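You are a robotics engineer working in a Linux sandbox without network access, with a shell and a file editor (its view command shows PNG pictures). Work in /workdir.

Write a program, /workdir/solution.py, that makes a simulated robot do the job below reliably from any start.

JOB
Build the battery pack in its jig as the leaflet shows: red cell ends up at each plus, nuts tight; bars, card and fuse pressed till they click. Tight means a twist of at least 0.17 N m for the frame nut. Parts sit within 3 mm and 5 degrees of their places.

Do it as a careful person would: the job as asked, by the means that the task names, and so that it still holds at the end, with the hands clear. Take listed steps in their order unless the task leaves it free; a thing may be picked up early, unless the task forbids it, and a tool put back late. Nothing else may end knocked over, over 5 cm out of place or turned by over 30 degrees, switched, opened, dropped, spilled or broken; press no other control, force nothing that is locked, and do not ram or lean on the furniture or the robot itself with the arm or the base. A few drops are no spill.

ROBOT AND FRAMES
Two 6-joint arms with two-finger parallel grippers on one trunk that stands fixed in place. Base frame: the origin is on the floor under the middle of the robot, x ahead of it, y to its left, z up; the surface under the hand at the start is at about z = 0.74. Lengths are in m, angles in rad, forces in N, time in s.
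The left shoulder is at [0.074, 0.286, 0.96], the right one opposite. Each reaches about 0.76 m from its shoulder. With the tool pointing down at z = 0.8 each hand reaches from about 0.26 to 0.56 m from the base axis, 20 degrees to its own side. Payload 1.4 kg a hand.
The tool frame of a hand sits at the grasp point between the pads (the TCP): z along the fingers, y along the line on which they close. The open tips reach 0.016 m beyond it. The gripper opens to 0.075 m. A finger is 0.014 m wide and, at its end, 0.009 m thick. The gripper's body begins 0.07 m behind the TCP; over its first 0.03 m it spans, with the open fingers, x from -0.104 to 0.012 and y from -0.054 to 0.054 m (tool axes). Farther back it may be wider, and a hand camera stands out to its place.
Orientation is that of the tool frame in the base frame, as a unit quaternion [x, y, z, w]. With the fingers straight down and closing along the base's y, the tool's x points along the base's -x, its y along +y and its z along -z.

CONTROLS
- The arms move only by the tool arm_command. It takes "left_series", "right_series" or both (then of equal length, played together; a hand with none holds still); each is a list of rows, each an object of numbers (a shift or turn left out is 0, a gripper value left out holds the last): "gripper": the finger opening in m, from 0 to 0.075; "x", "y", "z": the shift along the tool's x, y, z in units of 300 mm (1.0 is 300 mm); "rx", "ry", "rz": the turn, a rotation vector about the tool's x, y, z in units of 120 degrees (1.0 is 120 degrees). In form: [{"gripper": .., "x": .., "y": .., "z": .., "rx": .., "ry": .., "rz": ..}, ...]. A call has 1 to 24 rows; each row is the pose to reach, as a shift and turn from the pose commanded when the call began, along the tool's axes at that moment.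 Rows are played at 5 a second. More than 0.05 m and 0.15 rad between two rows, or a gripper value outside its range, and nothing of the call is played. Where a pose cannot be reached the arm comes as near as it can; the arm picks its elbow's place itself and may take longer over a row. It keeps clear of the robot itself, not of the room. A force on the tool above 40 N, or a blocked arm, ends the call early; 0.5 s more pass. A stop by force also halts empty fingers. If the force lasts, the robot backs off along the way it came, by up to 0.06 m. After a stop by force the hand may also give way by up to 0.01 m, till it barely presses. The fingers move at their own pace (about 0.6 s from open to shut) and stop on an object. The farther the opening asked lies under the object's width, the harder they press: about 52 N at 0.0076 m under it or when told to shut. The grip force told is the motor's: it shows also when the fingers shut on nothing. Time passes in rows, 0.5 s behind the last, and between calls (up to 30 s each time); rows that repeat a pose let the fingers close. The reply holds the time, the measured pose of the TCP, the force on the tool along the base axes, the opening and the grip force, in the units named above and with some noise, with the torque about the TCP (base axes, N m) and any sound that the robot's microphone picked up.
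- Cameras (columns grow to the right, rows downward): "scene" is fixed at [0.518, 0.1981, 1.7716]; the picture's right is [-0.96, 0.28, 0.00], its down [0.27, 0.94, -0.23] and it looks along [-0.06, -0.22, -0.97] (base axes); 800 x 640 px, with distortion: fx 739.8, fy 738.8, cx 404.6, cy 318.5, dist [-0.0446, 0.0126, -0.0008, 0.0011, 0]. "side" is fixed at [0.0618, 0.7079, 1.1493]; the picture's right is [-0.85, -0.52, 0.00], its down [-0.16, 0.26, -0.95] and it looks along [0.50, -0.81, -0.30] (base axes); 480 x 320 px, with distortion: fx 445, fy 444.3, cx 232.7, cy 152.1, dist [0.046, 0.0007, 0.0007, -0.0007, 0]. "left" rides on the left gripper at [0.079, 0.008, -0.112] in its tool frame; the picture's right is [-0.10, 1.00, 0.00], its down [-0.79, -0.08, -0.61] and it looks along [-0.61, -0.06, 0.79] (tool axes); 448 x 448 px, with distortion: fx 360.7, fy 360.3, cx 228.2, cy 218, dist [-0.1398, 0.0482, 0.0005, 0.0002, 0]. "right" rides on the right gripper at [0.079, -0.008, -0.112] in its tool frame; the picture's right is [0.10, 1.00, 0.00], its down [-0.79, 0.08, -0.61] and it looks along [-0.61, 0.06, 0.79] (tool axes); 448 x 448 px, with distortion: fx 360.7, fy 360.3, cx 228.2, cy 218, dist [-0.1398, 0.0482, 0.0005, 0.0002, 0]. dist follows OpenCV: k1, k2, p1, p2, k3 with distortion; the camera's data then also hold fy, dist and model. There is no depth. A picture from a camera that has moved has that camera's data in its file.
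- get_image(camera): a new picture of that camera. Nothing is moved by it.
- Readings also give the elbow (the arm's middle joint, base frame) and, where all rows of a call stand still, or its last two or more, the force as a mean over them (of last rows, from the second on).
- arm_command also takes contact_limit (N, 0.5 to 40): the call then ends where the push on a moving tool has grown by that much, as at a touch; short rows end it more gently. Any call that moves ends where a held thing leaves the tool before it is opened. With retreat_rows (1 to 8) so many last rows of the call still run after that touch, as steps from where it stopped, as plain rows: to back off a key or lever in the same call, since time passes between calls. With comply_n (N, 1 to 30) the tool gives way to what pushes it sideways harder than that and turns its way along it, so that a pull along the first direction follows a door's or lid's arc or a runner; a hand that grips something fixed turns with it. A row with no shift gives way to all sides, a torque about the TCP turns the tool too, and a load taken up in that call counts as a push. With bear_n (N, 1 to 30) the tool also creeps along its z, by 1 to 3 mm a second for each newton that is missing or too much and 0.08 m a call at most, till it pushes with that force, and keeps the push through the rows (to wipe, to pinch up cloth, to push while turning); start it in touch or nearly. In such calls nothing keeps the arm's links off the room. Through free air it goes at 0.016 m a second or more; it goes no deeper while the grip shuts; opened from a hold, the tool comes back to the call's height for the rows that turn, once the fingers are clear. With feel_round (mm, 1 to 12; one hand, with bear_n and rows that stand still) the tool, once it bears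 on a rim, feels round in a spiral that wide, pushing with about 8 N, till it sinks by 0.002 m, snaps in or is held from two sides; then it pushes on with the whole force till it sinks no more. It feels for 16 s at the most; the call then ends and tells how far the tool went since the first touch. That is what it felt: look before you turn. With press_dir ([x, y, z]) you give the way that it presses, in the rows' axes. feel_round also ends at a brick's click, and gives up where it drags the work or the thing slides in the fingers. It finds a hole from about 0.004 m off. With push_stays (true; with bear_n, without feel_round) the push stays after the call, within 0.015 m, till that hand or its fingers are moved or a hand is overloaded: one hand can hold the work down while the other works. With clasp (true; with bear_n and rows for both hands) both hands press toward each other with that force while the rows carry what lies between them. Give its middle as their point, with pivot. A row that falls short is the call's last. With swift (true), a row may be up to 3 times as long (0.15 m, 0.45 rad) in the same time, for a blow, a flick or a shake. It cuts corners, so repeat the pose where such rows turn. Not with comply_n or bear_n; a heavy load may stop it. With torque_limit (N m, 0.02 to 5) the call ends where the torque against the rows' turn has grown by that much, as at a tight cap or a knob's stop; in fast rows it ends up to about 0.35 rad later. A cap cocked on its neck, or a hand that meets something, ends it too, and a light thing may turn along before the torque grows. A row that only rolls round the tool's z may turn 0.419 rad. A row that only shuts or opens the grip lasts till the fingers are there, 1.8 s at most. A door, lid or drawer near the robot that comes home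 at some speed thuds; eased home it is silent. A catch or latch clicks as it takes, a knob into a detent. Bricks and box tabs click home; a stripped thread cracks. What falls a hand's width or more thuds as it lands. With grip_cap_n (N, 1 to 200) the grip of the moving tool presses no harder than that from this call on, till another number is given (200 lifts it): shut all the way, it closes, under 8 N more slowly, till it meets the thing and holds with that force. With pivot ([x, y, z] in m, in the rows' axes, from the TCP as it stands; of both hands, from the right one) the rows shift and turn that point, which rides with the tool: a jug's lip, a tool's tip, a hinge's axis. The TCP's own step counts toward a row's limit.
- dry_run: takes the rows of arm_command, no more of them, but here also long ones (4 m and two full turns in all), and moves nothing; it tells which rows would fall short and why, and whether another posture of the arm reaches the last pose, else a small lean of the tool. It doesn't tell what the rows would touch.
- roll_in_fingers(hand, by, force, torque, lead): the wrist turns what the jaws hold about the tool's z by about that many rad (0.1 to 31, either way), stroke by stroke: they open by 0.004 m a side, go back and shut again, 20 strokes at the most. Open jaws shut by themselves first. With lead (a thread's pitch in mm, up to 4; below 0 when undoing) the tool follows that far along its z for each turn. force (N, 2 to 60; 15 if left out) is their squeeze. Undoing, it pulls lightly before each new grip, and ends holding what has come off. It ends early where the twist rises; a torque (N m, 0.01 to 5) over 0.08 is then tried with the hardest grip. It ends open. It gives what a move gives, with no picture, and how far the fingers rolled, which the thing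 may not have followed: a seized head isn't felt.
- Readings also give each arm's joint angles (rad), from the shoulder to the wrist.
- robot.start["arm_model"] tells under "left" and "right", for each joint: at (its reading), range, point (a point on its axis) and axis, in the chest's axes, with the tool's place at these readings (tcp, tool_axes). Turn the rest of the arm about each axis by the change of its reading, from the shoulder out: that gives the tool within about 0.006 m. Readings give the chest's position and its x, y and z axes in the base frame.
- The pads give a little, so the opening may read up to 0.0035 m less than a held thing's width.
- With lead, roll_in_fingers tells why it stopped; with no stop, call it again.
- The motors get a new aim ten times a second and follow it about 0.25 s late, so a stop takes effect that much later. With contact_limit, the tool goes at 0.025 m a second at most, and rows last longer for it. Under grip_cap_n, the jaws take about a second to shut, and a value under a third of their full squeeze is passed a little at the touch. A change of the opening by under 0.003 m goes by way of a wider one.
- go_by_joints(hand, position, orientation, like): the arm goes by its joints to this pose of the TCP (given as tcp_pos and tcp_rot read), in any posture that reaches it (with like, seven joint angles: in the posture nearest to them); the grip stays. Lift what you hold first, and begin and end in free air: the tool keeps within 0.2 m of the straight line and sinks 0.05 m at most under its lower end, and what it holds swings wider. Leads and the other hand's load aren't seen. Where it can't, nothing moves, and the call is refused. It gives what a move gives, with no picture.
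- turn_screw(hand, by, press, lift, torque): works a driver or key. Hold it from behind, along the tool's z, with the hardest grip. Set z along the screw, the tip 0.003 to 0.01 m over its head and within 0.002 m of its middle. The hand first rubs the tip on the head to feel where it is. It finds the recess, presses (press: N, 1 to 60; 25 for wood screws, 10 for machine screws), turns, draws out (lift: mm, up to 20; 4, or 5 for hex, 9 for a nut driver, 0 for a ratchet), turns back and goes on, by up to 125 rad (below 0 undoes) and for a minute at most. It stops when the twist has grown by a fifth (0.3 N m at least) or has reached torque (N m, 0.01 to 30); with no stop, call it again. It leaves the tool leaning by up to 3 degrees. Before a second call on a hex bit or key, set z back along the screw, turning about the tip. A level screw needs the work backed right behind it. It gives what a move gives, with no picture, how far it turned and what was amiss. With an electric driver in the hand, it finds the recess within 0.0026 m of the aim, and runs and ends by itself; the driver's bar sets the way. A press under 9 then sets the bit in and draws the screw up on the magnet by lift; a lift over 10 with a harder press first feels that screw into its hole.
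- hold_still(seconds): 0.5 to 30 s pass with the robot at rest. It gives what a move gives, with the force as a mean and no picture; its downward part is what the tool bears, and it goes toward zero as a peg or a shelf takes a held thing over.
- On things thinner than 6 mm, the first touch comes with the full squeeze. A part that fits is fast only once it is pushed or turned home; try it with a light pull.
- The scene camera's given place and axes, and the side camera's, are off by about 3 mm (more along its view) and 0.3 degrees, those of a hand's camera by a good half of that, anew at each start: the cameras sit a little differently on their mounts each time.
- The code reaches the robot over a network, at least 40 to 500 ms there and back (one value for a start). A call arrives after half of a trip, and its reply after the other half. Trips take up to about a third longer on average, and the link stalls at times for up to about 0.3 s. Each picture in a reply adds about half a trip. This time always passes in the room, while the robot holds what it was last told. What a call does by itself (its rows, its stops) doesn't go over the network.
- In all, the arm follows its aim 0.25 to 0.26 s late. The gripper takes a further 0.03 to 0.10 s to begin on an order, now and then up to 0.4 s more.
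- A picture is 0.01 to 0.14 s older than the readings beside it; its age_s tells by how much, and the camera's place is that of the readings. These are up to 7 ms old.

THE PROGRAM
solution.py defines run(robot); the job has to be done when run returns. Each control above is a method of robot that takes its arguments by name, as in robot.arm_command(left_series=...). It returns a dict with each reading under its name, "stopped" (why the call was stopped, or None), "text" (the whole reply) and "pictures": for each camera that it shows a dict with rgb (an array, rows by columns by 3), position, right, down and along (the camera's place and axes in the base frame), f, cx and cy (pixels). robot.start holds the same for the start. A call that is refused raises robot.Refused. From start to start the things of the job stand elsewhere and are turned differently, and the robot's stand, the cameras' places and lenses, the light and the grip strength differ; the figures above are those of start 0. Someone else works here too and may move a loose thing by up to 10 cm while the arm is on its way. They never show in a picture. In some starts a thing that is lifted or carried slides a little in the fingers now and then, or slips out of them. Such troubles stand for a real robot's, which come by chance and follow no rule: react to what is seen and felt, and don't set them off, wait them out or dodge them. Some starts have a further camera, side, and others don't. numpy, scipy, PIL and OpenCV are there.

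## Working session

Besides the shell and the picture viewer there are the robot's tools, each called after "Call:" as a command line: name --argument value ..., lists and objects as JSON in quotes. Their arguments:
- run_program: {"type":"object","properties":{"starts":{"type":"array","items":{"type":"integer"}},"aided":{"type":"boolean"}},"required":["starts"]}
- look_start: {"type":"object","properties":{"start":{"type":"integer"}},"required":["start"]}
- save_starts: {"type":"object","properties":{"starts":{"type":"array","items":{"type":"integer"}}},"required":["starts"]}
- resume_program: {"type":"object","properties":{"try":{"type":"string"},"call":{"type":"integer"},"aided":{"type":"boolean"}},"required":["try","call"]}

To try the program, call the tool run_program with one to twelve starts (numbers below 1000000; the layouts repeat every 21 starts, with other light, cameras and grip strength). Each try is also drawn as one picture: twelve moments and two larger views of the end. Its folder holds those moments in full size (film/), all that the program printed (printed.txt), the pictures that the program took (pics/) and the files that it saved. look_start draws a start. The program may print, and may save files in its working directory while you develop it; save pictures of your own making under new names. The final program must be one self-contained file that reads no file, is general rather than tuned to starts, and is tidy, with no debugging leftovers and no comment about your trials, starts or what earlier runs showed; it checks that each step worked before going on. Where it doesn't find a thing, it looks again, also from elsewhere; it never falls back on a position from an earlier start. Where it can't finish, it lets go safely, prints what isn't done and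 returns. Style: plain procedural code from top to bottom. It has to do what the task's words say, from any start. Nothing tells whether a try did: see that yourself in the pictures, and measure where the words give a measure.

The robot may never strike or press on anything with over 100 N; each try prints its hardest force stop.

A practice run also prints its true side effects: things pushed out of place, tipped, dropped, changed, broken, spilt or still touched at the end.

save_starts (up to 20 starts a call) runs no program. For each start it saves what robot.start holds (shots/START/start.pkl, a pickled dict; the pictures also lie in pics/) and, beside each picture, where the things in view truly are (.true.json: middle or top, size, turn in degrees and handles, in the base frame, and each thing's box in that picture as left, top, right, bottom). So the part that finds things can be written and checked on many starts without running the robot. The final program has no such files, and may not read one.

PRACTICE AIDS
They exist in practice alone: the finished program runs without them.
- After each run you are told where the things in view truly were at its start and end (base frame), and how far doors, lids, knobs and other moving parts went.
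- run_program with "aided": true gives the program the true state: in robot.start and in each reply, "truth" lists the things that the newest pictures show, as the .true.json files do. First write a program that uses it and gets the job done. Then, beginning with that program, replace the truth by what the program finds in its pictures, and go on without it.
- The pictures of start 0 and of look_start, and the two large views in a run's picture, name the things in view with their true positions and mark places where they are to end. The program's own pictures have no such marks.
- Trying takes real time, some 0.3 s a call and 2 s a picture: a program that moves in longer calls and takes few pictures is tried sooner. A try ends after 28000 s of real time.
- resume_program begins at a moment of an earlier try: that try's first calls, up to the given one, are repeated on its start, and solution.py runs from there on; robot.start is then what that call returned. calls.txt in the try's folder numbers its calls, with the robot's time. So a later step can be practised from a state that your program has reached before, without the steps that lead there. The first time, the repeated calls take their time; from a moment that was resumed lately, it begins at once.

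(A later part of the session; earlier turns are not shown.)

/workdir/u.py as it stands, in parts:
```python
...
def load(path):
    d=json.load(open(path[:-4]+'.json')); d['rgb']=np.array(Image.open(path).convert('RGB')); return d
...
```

```bash
cd /workdir; cat src/e_find.py src/f_plan.py t2.py
```

```text
# ---------------------------------------------------------------- following the parts

def is_good(result):
    return result is not None and result.support > 0.45 and result.quality > 0.8


def picture_floor(shot, thing):
    """What one picture cannot tell about a part, however many edges agree: its distance most of all."""
    ray = apply(np.linalg.inv(where(thing)), where(shot.camera)[:3, 3]) - thing.shape.middle
    pixel = length(ray) / shot.focus[0]
    root = np.zeros((6, 7))
    root[:, :6] = np.diag(pixel * np.repeat([0.2, 0.3 / thing.shape.radius], 3))
    root[:3, 6] = ray * 0.2 * pixel / thing.shape.radius
    root = adjoint(pose(thing.shape.middle)) @ root
    return root @ root.T


def fit_part(shot, thing):
    slope, floor = relative_slope(thing, shot.camera), picture_floor(shot, thing)
    result = fit(shot, placed([thing]), placed(known(thing)), slope @ world.spread @ slope.T + floor)
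    if result is not None:
        result.slope, result.floor = slope, floor
    return result


def track(shot, thing):
    """Fits one part. True if it is seen in its place, False if it is missed there, None if out of sight."""
    result = thing.result = fit_part(shot, thing)
    if result is None or result.share < 0.15:
        return None
    if is_good(result):
        correct(result.slope, result.motion, result.floor, result.weight)
        return True
    return False if result.share > 0.4 else None


def calibrate_camera(shot, arm):
    """Finds where a hand's camera sits from the outline of the fingers."""
    edges = np.array([np.r_[start + part * (end - start), (end - start) * 1.5 / length(end - start)]
                      for side in BOTH for line in [(FINGER_OUTLINE + (0, arm.gap / 2, 0)) * (1, side, 1)]
                      for start, end in zip(line, line[1:]) for part in evenly(0, 1, 1.5 / length(end - start))])
    slope, floor = relative_slope(arm, arm.camera), np.diag([0.2, 0.2, 0.4, 0.002, 0.002, 0.002]) ** 2
    view, prior = np.linalg.inv(arm.camera.local), slope @ world.spread @ slope.T + floor
    motion = rough_search(shot, view, Record(edges=edges, probes=np.zeros((0, 3)), colours=np.zeros(0)), prior)
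    motion, weight, support = fine_search(shot, view, edges, prior, motion)
    if support > 0.5:
        correct(slope, motion, floor, weight)
        shot.mask = robot_mask(shot)


def align(shot):
    """Finds roughly where the camera is from all that stands on the table."""
    things = [thing for thing in known() if thing.parent.kind != "arm"]
    slope, floor = relative_slope(things[0], shot.camera), np.diag(np.repeat([1.5, 0.006], 3) ** 2)
    result = fit(shot, placed(things), [], slope @ world.spread @ slope.T + floor)
    world.last = result
    if result is not None and result.support > 0.35:
        correct(slope, result.motion, floor, result.weight)


# ---------------------------------------------------------------- the table from above

CELL = 2
MAP_X, MAP_Y = np.arange(100, 950, CELL), np.arange(-650, 650, CELL)


def map_index(points):
    """The row and column of the table's maps at these points."""
    return (points[..., :2] - np.float32((MAP_X[0], MAP_Y[0]))) / CELL


def table_level():
    return world.table.local[2, 3]


def plan_view(shot, height):
    """For each cell of the maps, the pixel that shows it if it lies so high above the table."""
    points = lattice(MAP_X, MAP_Y, [table_level() + height]).reshape(len(MAP_X), len(MAP_Y), 3)
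    local = apply(np.linalg.inv(where(shot.camera)), points)
    return np.where((length(local[..., :2]) < 1.1 * local[..., 2])[..., None], project(shot, local), -9)


def silhouettes(shot, things, margin):
    mask = np.zeros_like(shot.mask)
    view = np.linalg.inv(where(shot.camera))
    for shape, place in placed(things):
        for corners in shape.corners:
            local = apply(view @ place, corners)
            if (length(local[:, :2]) < 1.2 * local[:, 2]).any():
                fill(mask, project(shot, local))
    return cv2.dilate(mask, np.ones((2 * margin + 1,) * 2, np.uint8))


def survey_table(shot):
    """Maps the table top, and the heights of what stands on it and is not a part of the job."""
    pixels = plan_view(shot, 0)
    in_view = sample(shot.mask, pixels, 1) == 0
    bare = in_view & (length(blur(sample(shot.tint, pixels), 1) - tint_of(TABLE_RGB)) < 0.075)
    square = np.ones((3, 3), np.uint8)
    bare = cv2.morphologyEx(np.uint8(bare), cv2.MORPH_OPEN, square)
    if world.top is None:
        _, labels, sizes, _ = cv2.connectedComponentsWithStats(bare)
        world.top = np.zeros_like(bare)
        for label in np.flatnonzero(sizes[1:, 4] > 0.1 * sizes[1:, 4].max()) + 1:
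            world.top[labels == label] = 1
        fill(world.top, np.argwhere(world.top)[:, ::-1])
    behind = np.cumsum(cv2.erode(world.top, square, iterations=10), 0) > 0
    strange = behind & in_view & (bare == 0) & (sample(silhouettes(shot, known(), 3), pixels) == 0)
    _, labels, sizes, _ = cv2.connectedComponentsWithStats(cv2.morphologyEx(np.uint8(strange), cv2.MORPH_OPEN, square))
    large = (labels > 0) & (sizes[labels, 4] * CELL ** 2 > 15000)
    ramp = LEAFLET_SLOPE * CELL * np.cumsum(np.maximum.accumulate(large, 0), 0)
    heights = np.maximum(ramp, np.where((labels > 0) & ~large, STRANGER_HEIGHT, 0))
    world.strangers = np.float32(np.where(in_view, heights, np.maximum(ramp, world.strangers)))


LEAFLET_SLOPE = 1.9
STRANGER_HEIGHT = 70


def height_map(things):
    """How high these parts reach above the table, cell by cell."""
    heights = np.zeros((len(MAP_X), len(MAP_Y)), np.float32)
    blocks = [apply(place, corners) for shape, place in placed(things) for corners in shape.corners]
    for block in sorted(blocks, key=lambda corners: corners[:, 2].max()):
        fill(heights, map_index(block)[:, ::-1], float(block[:, 2].max() - table_level()))
    return heights


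def map_cells(points):
    cells = np.int32(map_index(points) + 0.5)
    return np.clip(cells[..., 0], 0, len(MAP_X) - 1), np.clip(cells[..., 1], 0, len(MAP_Y) - 1)


# ---------------------------------------------------------------- finding a part anew

ON_END, ON_BACK, ON_FACE, ON_HEAD = (0, 0, 0), (0, 90, 0), (0, -90, 0), (180, 0, 0)
FIXED = ("jig", "cell rack", "card rack")


def resting(shape, turn):
    """The pose of a part that is turned so (in degrees), with its middle over the origin and lying on z = 0."""
    place = pose(turn=np.array(turn) * DEG)
    low = min(apply(place, corners)[:, 2].min() for corners in shape.corners)
    return pose((*-apply(place, shape.middle)[:2], -low)) @ place


def stencil(shape, rest):
    """A part from straight above: its level, its edges and colours at about that level, and a ring round it."""
    eye = np.array([0.0, 0.0, 1e5])
    edges = facing_edges(shape, rest, eye)
    edges = edges[~is_hidden(eye, edges[:, :3], [(shape, rest)]) & (length(edges[:, 3:5]) > 0.1)]
    level = np.median(edges[:, 2])
    probes = apply(rest, shape.probes[:, :3])
    upward = (shape.probes[:, 3:] @ rest[2, :3] > 0.4) & (np.abs(probes[:, 2] - level) < 9)
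    upward &= ~is_hidden(eye, probes, [(shape, rest)])
    hull = cv2.convexHull(np.float32(apply(rest, np.vstack(shape.corners))[:, :2]))
    around = lattice(*[np.arange(low - 7, high + 7, 2.0) for low, high in zip(hull.min(0)[0], hull.max(0)[0])])
    ring = around[[2.5 < -cv2.pointPolygonTest(hull, tuple(point), True) < 7 for point in around]]
    return level, edges[np.abs(edges[:, 2] - level) < 4], probes[upward, :2], shape.colours[upward], ring


def stencil_score(image, points, weights):
    """The weighted sum of the image at these points round each cell."""
    cells = np.int32(np.round(points / CELL))
    half = np.abs(cells).max(0)
    kernel = np.zeros(2 * half + 1, np.float32)
    np.add.at(kernel, tuple((cells + half).T), weights)
    return cv2.filter2D(image, -1, kernel, borderType=cv2.BORDER_CONSTANT)


def likely_places(shot, thing, rest, count):
    """The poses in which a part that rests so is most like what the picture shows."""
    level, edges, probes, colours, ring = stencil(thing.shape, rest)
    pixels = plan_view(shot, level)
    taken = silhouettes(shot, [other for other in known(thing) if other.kind not in FIXED or thing.kind in FIXED], 0)
    free = sample(shot.mask | taken, pixels, 1) == 0
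    allowed = free & (cv2.dilate(world.top, np.ones((9, 9), np.uint8)) > 0) & (world.strangers < STRANGER_HEIGHT + 10)
    if not allowed.any():
        return []
    window = tuple(slice(max(0, k.min() - 20), k.max() + 20) for k in np.nonzero(allowed))
    pixels, free, allowed = pixels[window], free[window], allowed[window]
    field = [blur(layer * free, 0.8) for layer in cv2.split(edge_field(sample(shot.rgb, pixels)))]
    maps = {colour: sample(colour_map(shot, colour), pixels) * free for colour in set(colours)}
    main = np.bincount(colours).argmax()
    is_round = thing.shape.solids[0].round and abs(rest[2, 2]) > 0.9
    span = np.pi / 2 if thing.kind in FIXED else np.pi
    yaws = [0] if is_round else evenly(-span, span, max(6 / thing.shape.radius, 6 * DEG))
    best, best_yaw = np.full(free.shape, -1, np.float32), np.zeros(free.shape)
    for yaw in yaws:
        turn = pose(turn=(0, 0, yaw))[:2, :2].T
        size, angle = length(edges[:, 3:5]), 2 * (np.arctan2(edges[:, 4], edges[:, 3]) + yaw)
        score = sum(stencil_score(layer, edges[:, :2] @ turn, wave * size / size.sum())
                    for layer, wave in zip(field, (np.cos(angle), -np.sin(angle))))
        for colour, image in maps.items():
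            points = probes[colours == colour]
            weights = np.full(len(points), (0.25 + 0.25 * (colour == main) * len(maps)) / len(points) / len(maps))
            if colour == main:
                points, weights = np.vstack([points, ring]), np.r_[weights, np.full(len(ring), -0.3 / len(ring))]
            score += stencil_score(image, points @ turn, weights)
        best_yaw[score > best] = yaw
        best = np.maximum(best, score)
    best[~allowed] = -1
    places = []
    for _ in range(count):
        row, column = np.unravel_index(best.argmax(), best.shape)
        at = (MAP_X[window[0]][row], MAP_Y[window[1]][column], table_level())
        places.append((pose(at, (0, 0, best_yaw[row, column])) @ rest, level))
        cv2.circle(best, (int(column), int(row)), 6, -1, -1)
    return places


def homes_of(thing):
    """The places in the racks where such a part may stand."""
    if thing.kind.endswith("cell"):
        return [("cell rack", pose((x, y, 4.6))) for x, y in RACK_HOLES]
    return {"card": [("card rack", pose((-25, 0, 4), (0, 0.05, 0)))],
            "fuse": [("card rack", pose((29.2, 0, 5.7)))]}.get(thing.kind, [])


def first(kind):
    return next(thing for thing in world.things if thing.kind == kind)


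def guesses(shot, thing, turns):
    """Where a part may be, as (parent, pose on it, doubt, head start)."""
    for kind, local in homes_of(thing):
        rack = first(kind)
        if rack.found and all(length(offset(where(rack) @ local, where(other))[:3]) > 8 for other in known(thing, rack)):
            yield rack, local, [0.8, 0.8, 0.3, 0.02, 0.03, 0.02], 0.1
    ground, eye = height_map([other for other in known() if other.kind in FIXED]), where(shot.camera)[:3, 3]
    for turn in turns:
        for place, level in likely_places(shot, thing, resting(thing.shape, turn), 5):
            height = float(ground[map_cells(apply(place, thing.shape.middle))])
            ray = eye - place[:3, 3] - (0, 0, level)
            yield (world.table, np.linalg.inv(where(world.table)) @ pose(ray * height / ray[2]) @ place,
                   [2, 2, 0.05, 0.001, 0.001, 0.1], -0.1 * (height > 0))


def search(shot, thing, turns):
    """Looks for a part all over a picture, in each of these ways of resting."""
    thing.found, results = False, []
    for parent, local, doubt, head_start in guesses(shot, thing, turns):
        settle(thing, parent, local, doubt)
        result = fit_part(shot, thing)
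        if is_good(result) and result.share > 0.25:
            results.append((result.quality + head_start, parent, local, doubt, result))
    world.last = sorted(results, key=lambda entry: -entry[0])
    if results:
        settle(thing, *max(results, key=lambda entry: entry[0])[1:4])
        thing.found = bool(track(shot, thing))
    return thing.found


# ---------------------------------------------------------------- choosing a grasp

PAD = 9
HOVER = 40
BAR_GRIP = (0, 15.7, lattice([0], (0, -8, 8), (15, 12, 9)))
CELL_GRIPS = [(0, 17.8, lattice([0], (0, -2, 2), (53, 45, 32)))]
# For each kind: the axis that the fingers close along, the width there, and points for the pads, the best first.
GRIPS = {
    "holder": [(0, 55.6, lattice([0], (0, -15, 15, -30, 30, -50, 50), (11, 14)))],
    "frame": [(0, 30.2, lattice([0], (0, -20, 20, -45, 45, -70, 70, -100, 100), (9, 11)))],
    "plus cell": CELL_GRIPS,
    "minus cell": CELL_GRIPS,
    "nut": [(0, 22.8, lattice([0], (0, -2, 2), (10, 12, 7.5)))],
    "blue bar": [BAR_GRIP, (1, 39, lattice((0, -3, 3), [0], (15, 11)))],
    "yellow bar": [(0, 15.7, lattice([0], (0, -12, 12, -28, 28), (15, 12, 9)))],
    "red bar": [BAR_GRIP, (1, 39, lattice((0, -3, 3), [0], (15, 11)))],
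    "card": [(1, 59.2, lattice((0, -3, 3, -6, 6), [0], (28, 32, 22)))],
    "fuse": [(1, 28.3, lattice((0, -3, 3, -5.5, 5.5), [0], (22, 26)))],
}


def symmetries(kind):
    """The turns about a part's z that leave it the same."""
    count = 24 if kind.endswith(("cell", "nut")) else 2 if kind.endswith(("bar", "fuse")) else 1
    return np.array([pose(turn=(0, 0, 2 * np.pi * k / count)) for k in range(count)])


def grips_of(kind):
    """All the poses of a hand on such a part, with their widths and how poorly they hold."""
    tools, widths, costs = [], [], []
    for rank, (axis, width, points) in enumerate(GRIPS[kind]):
        for closing in (np.eye(3)[axis], -np.eye(3)[axis]):
            upright = pose_of_axes([np.cross(closing, (0, 0, -1)), closing, (0, 0, -1)], 0)
            for angle in np.arange(0, 360, 7.5) * DEG:
                tool = pose(turn=closing * angle) @ upright @ pose((0, 0, -PAD))
                tools += [pose(point) @ tool for point in points]
                widths += [width] * len(points)
                costs += list(1.5 * rank + length((points - points[0]) / (8, 25 if width > 30 or "bar" in kind else 4, 6)))
    return Record(tools=np.array(tools), widths=np.array(widths), costs=np.array(costs))


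def hand_skin():
    """Points over a shut hand: x, y, z, the way they move as it opens, and how much room they need (0 to 2)."""
    rows = []
    for index, block in enumerate(hand_blocks(0)):
        finger, piece = divmod(index, len(FINGER) - 1)
        need = 2 if finger > 1 or piece > 2 else piece // 2
        sizes = [length(block[-1] - block[-1 - step]) for step in (4, 2, 1)]
        shares = lattice(*[np.linspace(0, 1, int(size / (5, 9, 14)[need]) + 2) for size in sizes])
        shares = shares[((shares == 0) | (shares == 1)).any(1)]
        points = np.where(lattice((0, 1), (0, 1), (0, 1)), shares[:, None], 1 - shares[:, None]).prod(2) @ block
        rows += [(*point, BOTH[finger] if finger < 2 else 0, need) for point in points]
    return np.array(rows, np.float32)


def room_around(*left_out):
    """Height maps of everything but these parts, each with a wider margin than the one before."""
    things = [thing for thing in known(*left_out) if thing.parent.kind != "arm"]
    heights = np.maximum(height_map(things), world.strangers)
    heights[(heights == 0) & (cv2.dilate(world.top, np.ones((9, 9), np.uint8)) == 0)] = -50
    return np.array([cv2.dilate(heights, cv2.getStructuringElement(cv2.MORPH_ELLIPSE, (2 * cells + 1,) * 2)) + above
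                     for cells, above in ((0, 0.8), (1, 0.8), (2, 1.5), (4, 6), (8, 14))])


def hand_points(tools, gaps):
    skin_points = world.skin[:, :3] @ np.float32(tools[:, :3, :3]).transpose(0, 2, 1) + np.float32(tools[:, None, :3, 3])
    return skin_points + np.float32(gaps[:, None] / 2 * tools[:, :3, 1])[:, None] * world.skin[:, 3, None]


def crowding(tools, gaps, room):
    """A cost for how near the hand comes to things at each pose; infinite where it would touch them."""
    costs, need = np.zeros(len(tools)), np.int32(world.skin[:, 4])
    for start in range(0, len(tools), 200):
        batch = slice(start, start + 200)
        points = hand_points(tools[batch], gaps[batch])
        rows, columns = map_cells(points)
        for level, cost in ((2, 0.5), (1, 2), (0, np.inf)):
            hit = (room[need + level, rows, columns] > points[..., 2] - table_level()).any(1)
            costs[batch][hit] = cost
    return costs


def strain(arm, tools):
    """A cost for how near its limits the arm is at each pose; infinite beyond them."""
    joints = joints_to_reach(arm, tools)
    slack = np.minimum(joints - arm.limits[0], arm.limits[1] - joints).min(-1)
    elbow = arm.bends[2] + arm.signs[2] * (joints[..., 2] - arm.at[2])
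    camera = tools[..., :3, :3] @ arm.mount[:3, 3] + tools[..., :3, 3]
    cost = np.exp(-slack / 0.15) * 4 + np.exp(-(elbow - 0.25) / 0.3) * 3 + np.clip((200 - camera[..., 0]) / 30, 0, 3)
    return np.where((slack > 0.06) & (elbow > 0.25), cost, np.inf)


def pose_costs(arm, tools, widths, room, lift):
    """What it costs to hold a part with the hand at each pose, coming from so high above."""
    pitch = np.arctan2(-tools[:, 2, 0], -tools[:, 2, 2])
    costs = np.full(len(tools), np.inf)
    use = np.flatnonzero((np.abs(tools[:, 2, 1]) < 0.3) & (pitch > -40 * DEG) & (pitch < 70 * DEG))
    costs[use] = np.maximum(strain(arm, tools[use]), strain(arm, raised(tools[use], lift)))
    use = use[np.isfinite(costs[use])]
    costs[use] += ((pitch[use] - 10 * DEG) / (30 * DEG)) ** 2
    costs[use] += crowding(tools[use], np.minimum(widths[use] + 6, 75), room)
    return costs


def grip_costs(arm, thing, place, room, lift=HOVER, wanted=slice(None)):
    """For each grip of a part at this place: the cost, and the hand's pose, in the best of the part's equal turns."""
    grips = world.grips[thing.kind]
    costs, best = np.full(len(grips.tools), np.inf), np.zeros_like(grips.tools)
    index = np.arange(len(costs))[wanted]
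    tools = (place @ symmetries(thing.kind))[:, None] @ grips.tools[index]
    table = pose_costs(arm, tools.reshape(-1, 4, 4), np.tile(grips.widths[index], len(tools)), room, lift)
    table = table.reshape(tools.shape[:2])
    costs[index], best[index] = table.min(0), tools[table.argmin(0), np.arange(len(index))]
    return costs, best

from lib import *
SH={k:shape_of(v) for k,v in SOLIDS.items()}
kinds=['jig','cell rack','card rack','holder','frame']+['plus cell']*4+['minus cell']*4+['card','yellow bar','blue bar','red bar','nut','nut','fuse']
ims=[]
for k in map(int,sys.argv[2:]):
    V,s=logrun(k)
    world.__dict__.update(state=np.zeros(STATES),spread=np.zeros((STATES,STATES)),used=0,nodes=[],things=[],top=None,strangers=0)
    world.table=add_node(None,pose((0,0,740)),[0,0,10,0,0,0])
    world.scene=add_node(None,camera_pose(s['pictures']['scene']),[3,3,5,.005,.005,.005],balance=None)
    world.arms=[add_arm('left',1,s),add_arm('right',-1,s)]
    world.things=[add_node(world.table,np.eye(4),np.zeros(6),kind=kind,shape=SH[kind],found=False) for kind in kinds]
    shot=logged(V[0]); survey_table(shot); world.strangers*=0; t=time.time(); out=[]
    for i,th in enumerate(world.things):
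        ok=search(shot,th,[] if th.kind=='card' else [ON_BACK if th.kind=='fuse' else ON_END]); L=world.last
        nxt=[r for r in L[1:] if length((where(r[1])@r[2])[:2,3]-where(th)[:2,3])>15]
        if not ok: out.append(th.kind+' MISSING')
        elif i>4 and (i+1==len(kinds) or kinds[i+1]!=th.kind): out.append(f"{th.kind[:6]} {L[0][4].support:.2f}/{L[0][4].colour:.2f}"+(f"({nxt[0][4].support:.2f}/{nxt[0][4].colour:.2f})" if nxt else ''))
    print(k,f'{time.time()-t:.0f}s',' '.join(out),flush=True)
    survey_table(shot); sc=shot
    o=np.uint8(sample(draw(shot,1),plan_view(shot,0))); o[world.strangers>0,1]//=2; o[world.top==0]//=2
    save(o[::-1,::-1][50:380,100:].copy(),f'v/det{k}.png')
    out=[]
    for c in V[1:]:
        shot=logged(c); a=shot.camera.parent
        if a.gap>25: calibrate_camera(shot,a)
        align(shot); out.append(f'{world.last.support:.2f}')
        for th in known():
            if track(shot,th) is False: out.append(f'{th.kind}!{th.result.support:.2f}/{th.result.colour:.2f}')
    print('    ',' '.join(out),'table',table_level().round(1),[offset(a.read,where(a))*[1,1,1,57,57,57] for a in world.arms],flush=True)
    pickle.dump(world.__dict__,open(f'v/w{k}.pkl','wb'))
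```

View /workdir/start0/pics/000_scene.png

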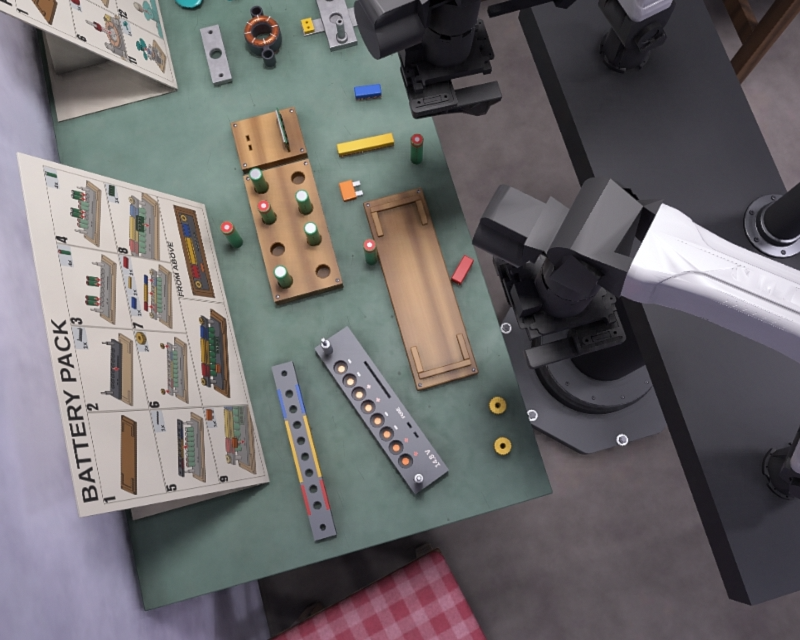

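```bash
cd /workdir; cat solution.py; ls runs; ls v | head -100; ls runs/008_start0 runs/008_start0/pics
```

```text
import numpy as np
from scipy.spatial.transform import Rotation as Rot
J=[0,1,3,4,5,6]
def rv(v): return Rot.from_rotvec(v).as_matrix()
def lg(R): return Rot.from_matrix(R).as_rotvec()
def T(R,p):
    M=np.eye(4); M[:3,:3]=R; M[:3,3]=p; return M
def tcp(r,h): return T(Rot.from_quat(r[h+'_tcp_rot']).as_matrix(), r[h+'_tcp_pos'])
def down(yaw=0,pitch=0,roll=0):
    return rv([0,0,np.radians(yaw)])@np.diag([-1.,1,-1])@rv([0,-np.radians(pitch),0])@rv([np.radians(roll),0,0])
def fk(m,q,chest=(0,0,0.96)):
    M=T(np.eye(3),chest); ax=[];pt=[]
    for k,j in enumerate(J):
        a=np.array(m['axis'][j]); a=a/np.linalg.norm(a); p=np.array(m['point'][j])
        ax.append(M[:3,:3]@a); pt.append(M[:3,:3]@p+M[:3,3])
        R=rv(a*(q[k]-m['at'][j])); M=M@T(R,p-R@p)
    u,_,vt=np.linalg.svd(np.array(m['tool_axes']).T)
    return M@T(u@vt,m['tcp']),np.array(ax),np.array(pt)
def ik(m,G,q0=None):
    lo,hi=np.array([m['range'][j] for j in J]).T.copy(); lo[2]=0.3
    q=np.array([m['at'][j] for j in J]) if q0 is None else np.array(q0)
    for i in range(60):
        M,ax,pt=fk(m,q)
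        e=np.r_[G[:3,3]-M[:3,3],0.3*lg(G[:3,:3]@M[:3,:3].T)]
        if np.linalg.norm(e)<1e-5: break
        A=np.c_[np.cross(ax,M[:3,3]-pt),0.3*ax].T
        d=np.linalg.solve(A.T@A+1e-4*np.eye(6),A.T@e)
        q=np.clip(q+d*min(1,0.4/np.abs(d).max()),lo,hi)
    return q,np.linalg.norm(e)
import sys,pickle,time,os
class X: pass
S=X()
def init(robot):
    S.robot=robot; S.r=robot.start; S.log=[]; S.cmd={h:tcp(S.r,h) for h in('left','right')}
def call(name,**k):
    r=getattr(S.robot,name)(**k)
    if 'time' in r and name!='get_image': S.r=r
    S.log.append((name,k,{a:b for a,b in r.items() if a!='pictures'},{h:S.cmd[h].copy() for h in S.cmd}))
    return r
def go(h,G,grip=None,step=0.04,hold=0,**kw):
    A=S.cmd[h]
    d=A[:3,:3].T@(G[:3,3]-A[:3,3]); w=lg(A[:3,:3].T@G[:3,:3])
    n=int(max(1,np.ceil(np.linalg.norm(d)/step),np.ceil(np.linalg.norm(w)/0.13)))
    if n+hold>24:
        go(h,A@T(rv(w/2),d/2),grip,step,**kw); return go(h,G,grip,step,hold,**kw)
    rows=[]
    for i in range(1,n+1+hold):
        f=min(1,i/n)
        row=dict(zip(('x','y','z','rx','ry','rz'),map(float,np.r_[d*f/0.3,w*f/np.radians(120)])))
        if grip is not None: row['gripper']=grip
        rows.append(row)
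    S.cmd[h]=G.copy()
    r=call('arm_command',**{h+'_series':rows},**kw)
    M=tcp(r,h)

    return r
def pic(c):
    r=call('get_image',camera=c); S.log[-1][2]['pic']=r['pictures'][c]; S.log[-1][2]['state']={a:b for a,b in S.r.items() if a!='pictures'}; return r['pictures'][c]
def done():
    pickle.dump((S.log,{a:b for a,b in S.robot.start.items()}),open('log.pkl','wb'))
def run(robot):
    init(robot)
    park={'left':T(down(50),[.2,.52,.98]),'right':T(down(-50),[.2,-.52,.98])}
    for h in park: go(h,park[h])
    pic('scene')
    for h,s in(('left',1),('right',-1)):
        for p,y,pi,g in [([.36,.1,.96],-20,0,.075),([.42,.08,.90],-80,20,.05),([.47,.2,.885],0,10,.03),([.40,.12,.88],50,0,.075),([.42,.0,.88],-40,25,.015)]:
            go(h,T(down(y*s,pi),[p[0],p[1]*s-(.05 if s<0 else 0),p[2]]),grip=g); pic(h)
        go(h,park[h],grip=.075)
    done()
001_start0
003_start0
004_start2
005_start2
006_start2
007_start0
007_start2
007_start3
008_start0
008_start1
008_start10
008_start11
008_start2
008_start3
008_start4
008_start5
008_start6
008_start7
008_start8
008_start9
009_start12
009_start13
009_start14
009_start15
009_start16
009_start17
009_start18
009_start19
a.png
b.png
ba.pkl
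ba2.pkl
det0.png
det1.png
det10.png
det11.png
det12.png
det13.png
det14.png
det15.png
det16.png
det17.png
det18.png
det19.png
det2.png
det3.png
det4.png
det5.png
det6.png
det7.png
det8.png
det9.png
leaf.png
mask_left.npy
mask_right.npy
o1.png
o1.txt
o2.png
o2.txt
orth.pkl
sc0.png
sc1.png
sc2.png
sc3.png
sc4.png
w0.pkl
w1.pkl
w10.pkl
w11.pkl
w12.pkl
w13.pkl
w14.pkl
w15.pkl
w16.pkl
w17.pkl
w18.pkl
w19.pkl
w2.pkl
w3.pkl
w4.pkl
w5.pkl
w6.pkl
w7.pkl
w8.pkl
w9.pkl
runs/008_start0:
calls.txt
film
film.png
log.pkl
pics
printed.txt
solution.py

runs/008_start0/pics:
000_left.json
000_left.png
000_right.json
000_right.png
000_scene.json
000_scene.png
000_side.json
000_side.png
004_scene.json
004_scene.png
006_left.json
006_left.png
009_left.json
009_left.png
011_left.json
011_left.png
014_left.json
014_left.png
016_left.json
016_left.png
020_right.json
020_right.png
023_right.json
023_right.png
025_right.json
025_right.png
028_right.json
028_right.png
030_right.json
030_right.png
```

View /workdir/v/leaf.png

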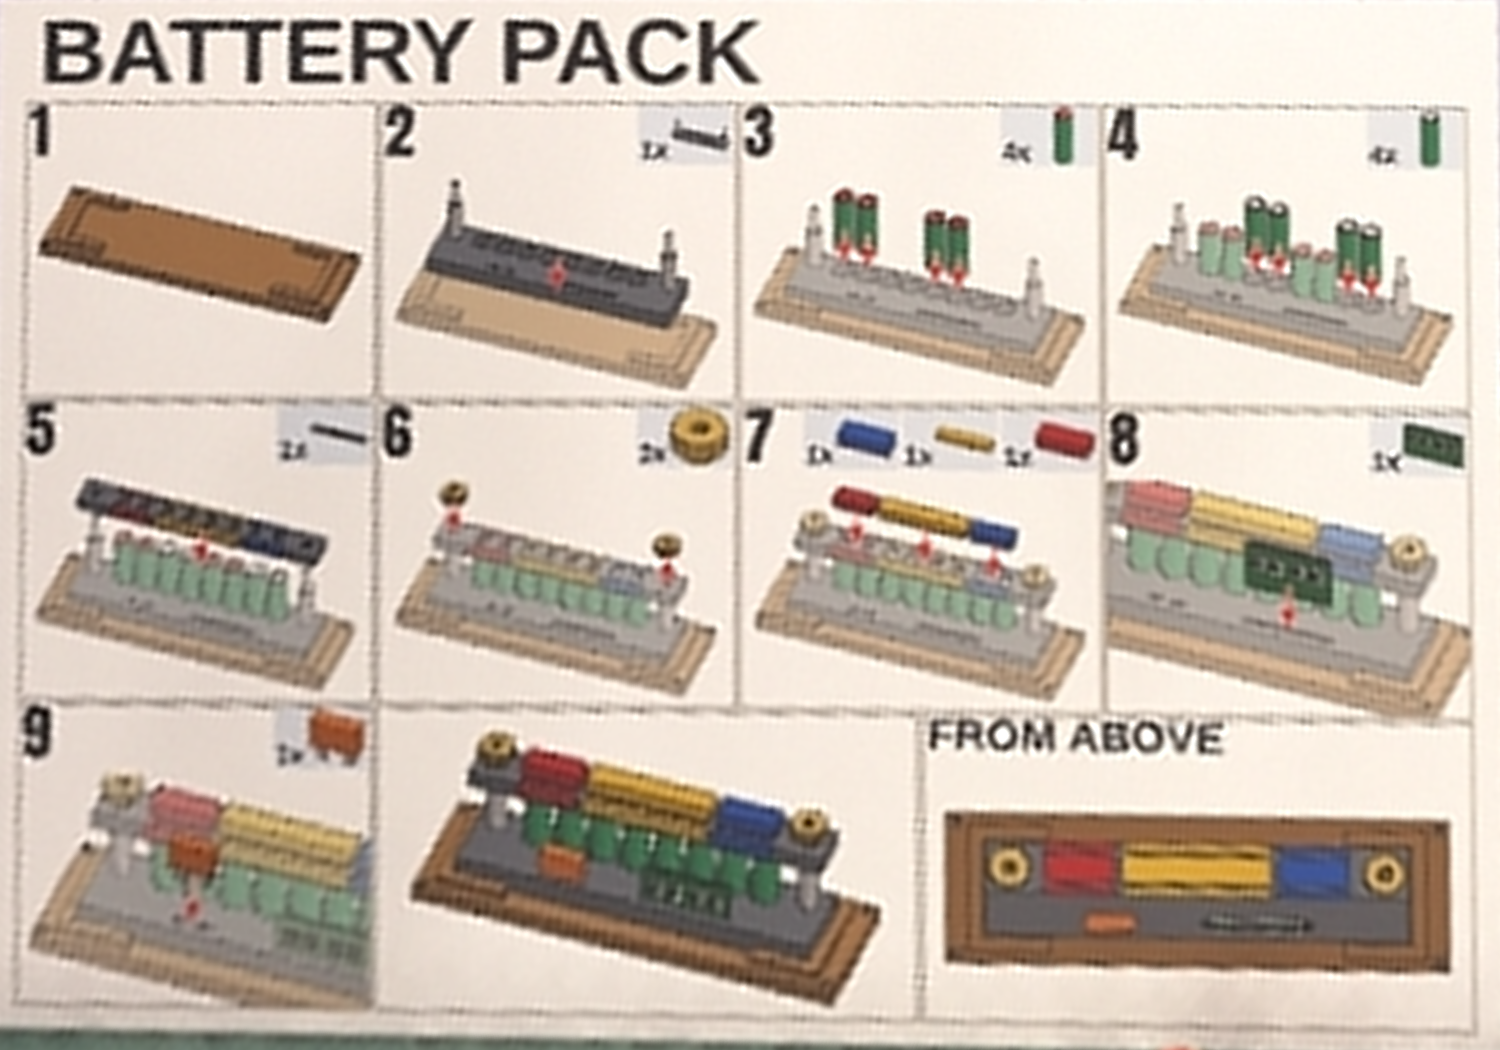

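```bash
cd /workdir; cat runs/008_start0/calls.txt | head -20; cat runs/008_start0/printed.txt | head; python -c "
import pickle
L,s=pickle.load(open('runs/008_start0/log.pkl','rb'))
print(L[1][2]); print(s.keys()); print(s['arm_model']['left'])"
```

```text
1 3.2 s arm_command
2 5.8 s arm_command
3 6.2 s get_image
4 9.9 s arm_command
5 10.4 s get_image
6 13.4 s arm_command
7 13.9 s get_image
8 17.3 s arm_command
9 17.8 s get_image
10 20.4 s arm_command
11 20.8 s get_image
12 24.6 s arm_command
13 25.1 s get_image
14 29.2 s arm_command
15 32.4 s arm_command
16 32.9 s get_image
17 36.0 s arm_command
18 36.5 s get_image
19 39.9 s arm_command
20 40.4 s get_image
{'stopped': None, 'text': "time: 5.8\nleft_tcp_pos: [0.1992, 0.522, 0.9814]\nleft_tcp_rot: [-0.423, 0.906, 0.003, 0.0]\nleft_wrist_force: [-1.9, -1.6, -0.9]\nleft_moment: [0.02, 0.01, 0.0]\nleft_finger_gap: 0.0748\nleft_grasp_force: 0.1\nleft_joint angles: [-0.986, 0.124, 0.0, 1.688, 1.326, 1.576, -0.113]\nleft_elbow: [0.09, 0.3431, 1.2213]\nright_tcp_pos: [0.2003, -0.5196, 0.9805]\nright_tcp_rot: [0.425, 0.905, -0.001, -0.001]\nright_wrist_force: [-1.4, 2.2, -1.5]\nright_moment: [-0.03, 0.02, -0.02]\nright_finger_gap: 0.0752\nright_grasp_force: 0.1\nright_joint angles: [-0.983, 0.122, 0.0, 1.695, 1.326, 1.574, -0.105]\nright_elbow: [0.0879, -0.3434, 1.2202]\nright joints allow a turn about the tool's z of: [2.269, -1.92]\nchest position: [-0.0, 0.0, 0.96]\nchest axes: [[1.0, 0.0, 0.0], [0.0, 1.0, 0.0], [0.0, 0.0, 1.0]]", 'time': 5.8, 'left_tcp_pos': [0.1992, 0.522, 0.9814], 'left_tcp_rot': [-0.423, 0.906, 0.003, 0.0], 'left_wrist_force': [-1.9, -1.6, -0.9], 'left_moment': [0.02, 0.01, 0.0], 'left_finger_gap': 0.0748, 'left_grasp_force': 0.1, 'left_joint angles': [-0.986, 0.124, 0.0, 1.688, 1.326, 1.576, -0.113], 'left_elbow':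 [0.09, 0.3431, 1.2213], 'right_tcp_pos': [0.2003, -0.5196, 0.9805], 'right_tcp_rot': [0.425, 0.905, -0.001, -0.001], 'right_wrist_force': [-1.4, 2.2, -1.5], 'right_moment': [-0.03, 0.02, -0.02], 'right_finger_gap': 0.0752, 'right_grasp_force': 0.1, 'right_joint angles': [-0.983, 0.122, 0.0, 1.695, 1.326, 1.574, -0.105], 'right_elbow': [0.0879, -0.3434, 1.2202], "right joints allow a turn about the tool's z of": [2.269, -1.92], 'chest position': [-0.0, 0.0, 0.96], 'chest axes': [[1.0, 0.0, 0.0], [0.0, 1.0, 0.0], [0.0, 0.0, 1.0]]}
dict_keys(['stopped', 'text', 'time', 'left_tcp_pos', 'left_tcp_rot', 'left_wrist_force', 'left_moment', 'left_finger_gap', 'left_grasp_force', 'left_joint angles', 'left_elbow', 'right_tcp_pos', 'right_tcp_rot', 'right_wrist_force', 'right_moment', 'right_finger_gap', 'right_grasp_force', 'right_joint angles', 'right_elbow', 'chest position', 'chest axes', 'pictures', 'arm_model'])
{'at': [0.784, 0.33039, 0.0, 1.42122, 1.38614, 1.57464, 0.78034], 'range': [[-2.58309, 3.01942], [-1.53589, 2.05949], [0.0, 0.0], [0.03491, 3.05433], [-1.53589, 1.53589], [0.03491, 3.10669], [-2.05949, 2.05949]], 'point': [[0.06, 0.3, -0.0409], [0.0741, 0.2859, 0.0], [0.0741, 0.2859, 0.0], [0.1348, 0.2254, 0.2497], [0.3131, 0.0476, 0.2647], [0.3412, 0.0195, 0.1908], [0.3135, 0.0474, 0.1554]], 'axis': [[0.0, 0.0, -1.0], [0.7062, 0.7081, 0.0], [0.0, 0.0, 0.0], [0.7062, 0.7081, 0.0], [0.7062, 0.7081, 0.0], [0.7081, -0.7062, 0.0038], [-0.0054, -0.0001, 1.0]], 'slides': [False, False, False, False, False, False, False], 'tcp': [0.2702, 0.0476, 0.0242], 'tool_axes': [[-1.0, 0.0038, -0.0054], [0.0038, 1.0, 0.0001], [0.0054, 0.0001, -1.0]]}
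```

```bash
cd /workdir; for r in 001_start0 003_start0 004_start2 007_start2; do echo == $r; sed -n '/^def run/,$p' runs/$r/solution.py | head -50; head -c 3500 runs/$r/printed.txt; done
```

```text
== 001_start0
== 003_start0
def run(robot):
    print(robot.start.keys())
    print(robot.start.get("truth"))
    print([m for m in dir(robot) if not m.startswith('_')])
    r = robot.get_image(camera="scene")
    print({k:v for k,v in r.items() if k!='pictures'})
dict_keys(['stopped', 'text', 'time', 'left_tcp_pos', 'left_tcp_rot', 'left_wrist_force', 'left_moment', 'left_finger_gap', 'left_grasp_force', 'left_joint angles', 'left_elbow', 'right_tcp_pos', 'right_tcp_rot', 'right_wrist_force', 'right_moment', 'right_finger_gap', 'right_grasp_force', 'right_joint angles', 'right_elbow', 'chest position', 'chest axes', 'truth', 'pictures', 'arm_model'])
[]
['Refused', 'start']
{'stopped': None, 'text': 'taken', 'taken': '', 'truth': []}
== 004_start2
def run(robot):
    init(robot)
    print(os.getcwd(), os.path.exists('/workdir/u.py'))
    t=time.time()
    r=go('left',T(down(0),[0.33,0.15,0.92]))
    print(r['text']); print(r.keys(), list(r.get('pictures',{})), time.time()-t)
    t=time.time();pic('left'); print(time.time()-t)
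    print(call('get_image',camera='left').keys())
    for p,y,pi in [([.33,.15,.85],0,0),([.40,.15,.85],0,0),([.45,.15,.85],0,0),([.45,.08,.85],0,0),([.45,.08,.83],-40,0),([.40,.03,.85],-40,0),([.45,.15,.85],-90,0),([.45,.15,.85],45,0),([.33,.05,.82],0,0),([.33,.22,.80],0,0)]:
        go('left',T(down(y,pi),p)); pic('left')
    go('left',T(down(0),[0.25,0.35,0.95]))
    go('right',T(down(0),[0.33,-0.2,0.92])); pic('right')
    for p,y,pi in [([.33,-.2,.85],0,0),([.40,-.2,.86],0,0),([.45,-.2,.86],0,0),([.45,-.08,.87],0,0),([.45,-.08,.87],40,0),([.40,-.03,.87],40,0),([.45,-.2,.86],90,0),([.45,-.2,.86],-45,0),([.33,-.05,.82],0,0),([.33,-.22,.84],0,0)]:
        go('right',T(down(y,pi),p)); pic('right')
    pic('scene')
    done()
/workdir/runs/004_start2 True
1 left t 1.0 cmd [0.33 0.15 0.92] err mm [ 1.7 -1.2  0.7] deg [0.  0.  0.2] F [2.4, -0.9, 0.0] gap 0.0747 
time: 1.0
left_tcp_pos: [0.3317, 0.1488, 0.9207]
left_tcp_rot: [-0.002, 1.0, 0.0, 0.0]
left_wrist_force: [2.4, -0.9, 0.0]
left_moment: [-0.02, 0.02, -0.03]
left_finger_gap: 0.0747
left_grasp_force: 0.0
left_joint angles: [0.447, 0.319, 0.0, 1.689, 1.134, 1.571, 0.449]
left_elbow: [0.1529, 0.2559, 1.211]
right_tcp_pos: [0.2795, -0.4338, 1.0096]
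right_tcp_rot: [0.002, 1.0, -0.004, -0.001]
right_wrist_force: [-1.2, -0.7, 0.0]
right_moment: [0.01, -0.02, -0.04]
right_finger_gap: 0.0751
right_grasp_force: 0.0
right_joint angles: [-0.466, 0.093, 0.0, 1.611, 1.436, 1.578, -0.463]
right_elbow: [0.1013, -0.3211, 1.2216]
left joints allow a turn about the tool's z of: [2.618, -1.571]
chest position: [0.0001, 0.0001, 0.9599]
chest axes: [[1.0, 0.0, 0.0], [0.0, 1.0, 0.0], [0.0, 0.0, 1.0]]
dict_keys(['stopped', 'text', 'time', 'left_tcp_pos', 'left_tcp_rot', 'left_wrist_force', 'left_moment', 'left_finger_gap', 'left_grasp_force', 'left_joint angles', 'left_elbow', 'right_tcp_pos', 'right_tcp_rot', 'right_wrist_force', 'right_moment', 'right_finger_gap', 'right_grasp_force', 'right_joint angles', 'right_elbow', "left joints allow a turn about the tool's z of", 'chest position', 'chest axes', 'pictures']) [] 1.0131621360778809
1.445206642150879
dict_keys(['stopped', 'text', 'taken', 'pictures'])
4 left t 2.6 cmd [0.33 0.15 0.85] err mm [ 3.5 -1.4  0.9] deg [ 0.  -0.1  0.2] F [-0.6, -0.3, 1.1] gap 0.0747 
6 left t 3.9 cmd [0.4  0.15 0.85] err mm [ 2.6  0.  -3.3] deg [ 0.  -0.2  0.3] F [-4.1, 0.6, 0.6] gap 0.0747 
8 left t 5.2 cmd [0.45 0.15 0.85] err mm [ 2.2 -0.6 -1.2] deg [ 0.  -0.2  0.3] F [-4.6, 1.3, 0.3] gap 0.0747 
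10 left t 6.5 cmd [0.45 0.08 0.85] err mm [ 1.9 -0.1 -0.8] deg [-0.1 -0.2 -0.1] F [-4.8, 2.6, -0.9] gap 0.0747 
12 left t 8.6 cmd [0.45 0.08 0.83] err mm [0.  1.4 0.2] deg [0.  0.1 0.5] F [3.1, -2.4, 0.7] gap 0.0747 
14 left t 9.9 cmd [0.4  0.03 0.85] err mm [ 0.7  4.  -3.3] deg [ 0.   0.1 -0.1] F [3.7, -2.2, 0.2] gap 0.0747 
16 left t 12.2 cmd [0.45 0.15 0.85] err mm [-1.6  0.7  0.2] deg [0.2 0.1 0.4] F [3.8, -1.3, -0.3] gap 0.0747 
18 left t 16.9 cmd [0.45 0.15 0.85] err mm [-1.2  0.9 -1.4] deg [ 0.2  0.4 -0.6] F [4.0, -0.5, -0.4] gap 0.0747 
20 left t 19.3 cmd [0.33 0.05 0.82] err mm [1.1 0.4 0.7] deg [0.2 0.3 0.6] F [1.0, -0.7, 0.6] gap 0.0747 
22 left t 21.2 cmd [0.33 0.22 0.8 ] err mm [0.2 2.8 3.3] deg [0.3 0.1 0.3] F [2.2, -1.0, 0.2] gap 0.0747 
24 left t 23.3 cmd [0.25 0.35 0.95] err mm [ 0.9  1.8 -2.3] deg [0.6 0.  0.5] F [0.3, -0.6, -2.0] gap 0.0747 
25 right t 25.3 cmd [ 0.33 -0.2   0.92] err mm [-1.5  1.4  3. ] deg [0.1 0.2 0.3] F [-3.1, 0.0, -1.6] gap 0.0751 
27 right t 26.6 cmd [ 0.33 -0.2   0.85] err mm [1.6 1.9 5.3] deg [0.2 0.  0.1] F [-0.4, 0.0, 1.0] gap 0.0751 
29 right t 27.9 cmd [ 0.4  -0.2   0.86] err mm [0.9 2.6 1.7] deg [ 0.2 -0.2 -0.2] F [-3.4, -1.0, 0.8] gap 0.0751 
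31 right t 29.2 cmd [ 0.45 -0.2   0.86] err mm [1.2 2.  0.9] deg [ 0.2 -0.2 -0.2] F [-5.0, -0.6, -0.1] gap 0.0751 
33 right t 30.9 cmd [ 0.45 -0.08  0.87] err mm [1.7 2.7 1.5] deg [ 0.3 -0.2  0.3] F [-4.9, -2.3, -0.7] gap 0.0751 
35 right t 33.0 cmd [ 0.45 -0.08  0.87] err mm [-0.7  0.  -1.3] deg [-0.   0.1 -0.4] F [-2.1, -2.1, -0.7] gap 0.0751 
37 right t 34.4 cmd [ 0.4  -0.03  0.87] err mm [-1.  -0.8 -2.4] deg [-0.   0.4  0.1] F [4.4, 3.3, -0.4] gap 0.0751 
39 right t 36.6 cmd [ 0.45 -0.2   0.86] err mm [-2.  -== 007_start2
def run(robot):
    init(robot); h='left'; t0=time.time(); print('start',t0)
    go(h,T(down(0),[.36,.12,.88]))
    for y in(-0.09,0.0,0.12):
        for p in(30,45,55,65):
            r=dry(h,T(down(0,p),[.355,y,.78])); print(y,p,r['text'][:330])
    print(r.keys())
    print('real',time.time()-t0)
    go(h,T(down(0,40),[.5,.12,1.05]))
    sc=np.array(robot.start['pictures']['scene']['position'])
    p=np.array([.58,.05,1.15]); v=sc-p; v/=np.linalg.norm(v)
    z=np.array([1,-.5,0]); z=z-v*(z@v); z/=np.linalg.norm(z)
    go(h,T(np.c_[-v,np.cross(z,-v),z],p)); pic('scene')
    go(h,T(np.c_[-v,np.cross(z,-v),z],p),grip=0.02,hold=3); pic('scene')
    for s in(1,-1):
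        R=np.c_[np.cross(s*v,z),s*v,z]
        go(h,T(np.c_[-v,np.cross(z,-v),z],p))
        go(h,T(R,p)); pic('scene'); pic(h)
    print('real',time.time()-t0)
    done()
start 1797843965.9123995
1 left t 1.4 cmd [0.36 0.12 0.88] err mm [ 0.1 -0.4 -0.3] deg [ 0.1  0.  -0.1] F [-1.2, 1.1, 0.1] gap 0.0747 
-0.09 30 every row is in reach
-0.09 45 every row is in reach
-0.09 55 every row is in reach
-0.09 65 every row is in reach
0.0 30 every row is in reach
0.0 45 every row is in reach
0.0 55 every row is in reach
0.0 65 every row is in reach
0.12 30 every row is in reach
0.12 45 every row is in reach
0.12 55 every row is in reach
0.12 65 every row is in reach
dict_keys(['stopped', 'text', 'every row is in reach', 'pictures'])
real 4.295230388641357
2 left t 5.2 cmd [0.5  0.12 1.05] err mm [ 4.1 -0.7 -1. ] deg [-0.3  0.2  0. ] F [-3.4, 2.7, -1.8] gap 0.0747 
3 left t 7.3 cmd [0.58 0.05 1.15] err mm [ 0.   1.2 -1.6] deg [-0.1  0.2  0.5] F [1.8, -1.1, 2.4] gap 0.0747 
5 left t 9.4 cmd [0.58 0.05 1.15] err mm [ 0.  -0.1 -1.1] deg [-0.1 -0.1  0.2] F [-2.5, 2.4, -0.7] gap 0.02 
7 left t 10.5 cmd [0.58 0.05 1.15] err mm [ 0.1 -0.1 -1.1] deg [-0.1 -0.1  0.2] F [-2.0, 1.1, -1.4] gap 0.02 
8 left t 13.8 cmd [0.58 0.05 1.15] err mm [-0.1 -1.  -3.6] deg [0.2 0.5 0.1] F [1.0, -1.2, -0.7] gap 0.02 
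11 left t 17.6 cmd [0.58 0.05 1.15] err mm [-0.2 -0.3  1.6] deg [ 0.4 -0.1  0.3] F [-3.1, 0.9, -1.3] gap 0.02 
12 left t 20.8 cmd [0.58 0.05 1.15] err mm [ 0.7  0.2 -2.7] deg [0.5 0.2 0.2] F [2.3, -1.4, 1.4] gap 0.02 
real 24.60227108001709sed: can't read runs/001_start0/solution.py: No such file or directory
head: cannot open 'runs/001_start0/printed.txt' for reading: No such file or directory
```

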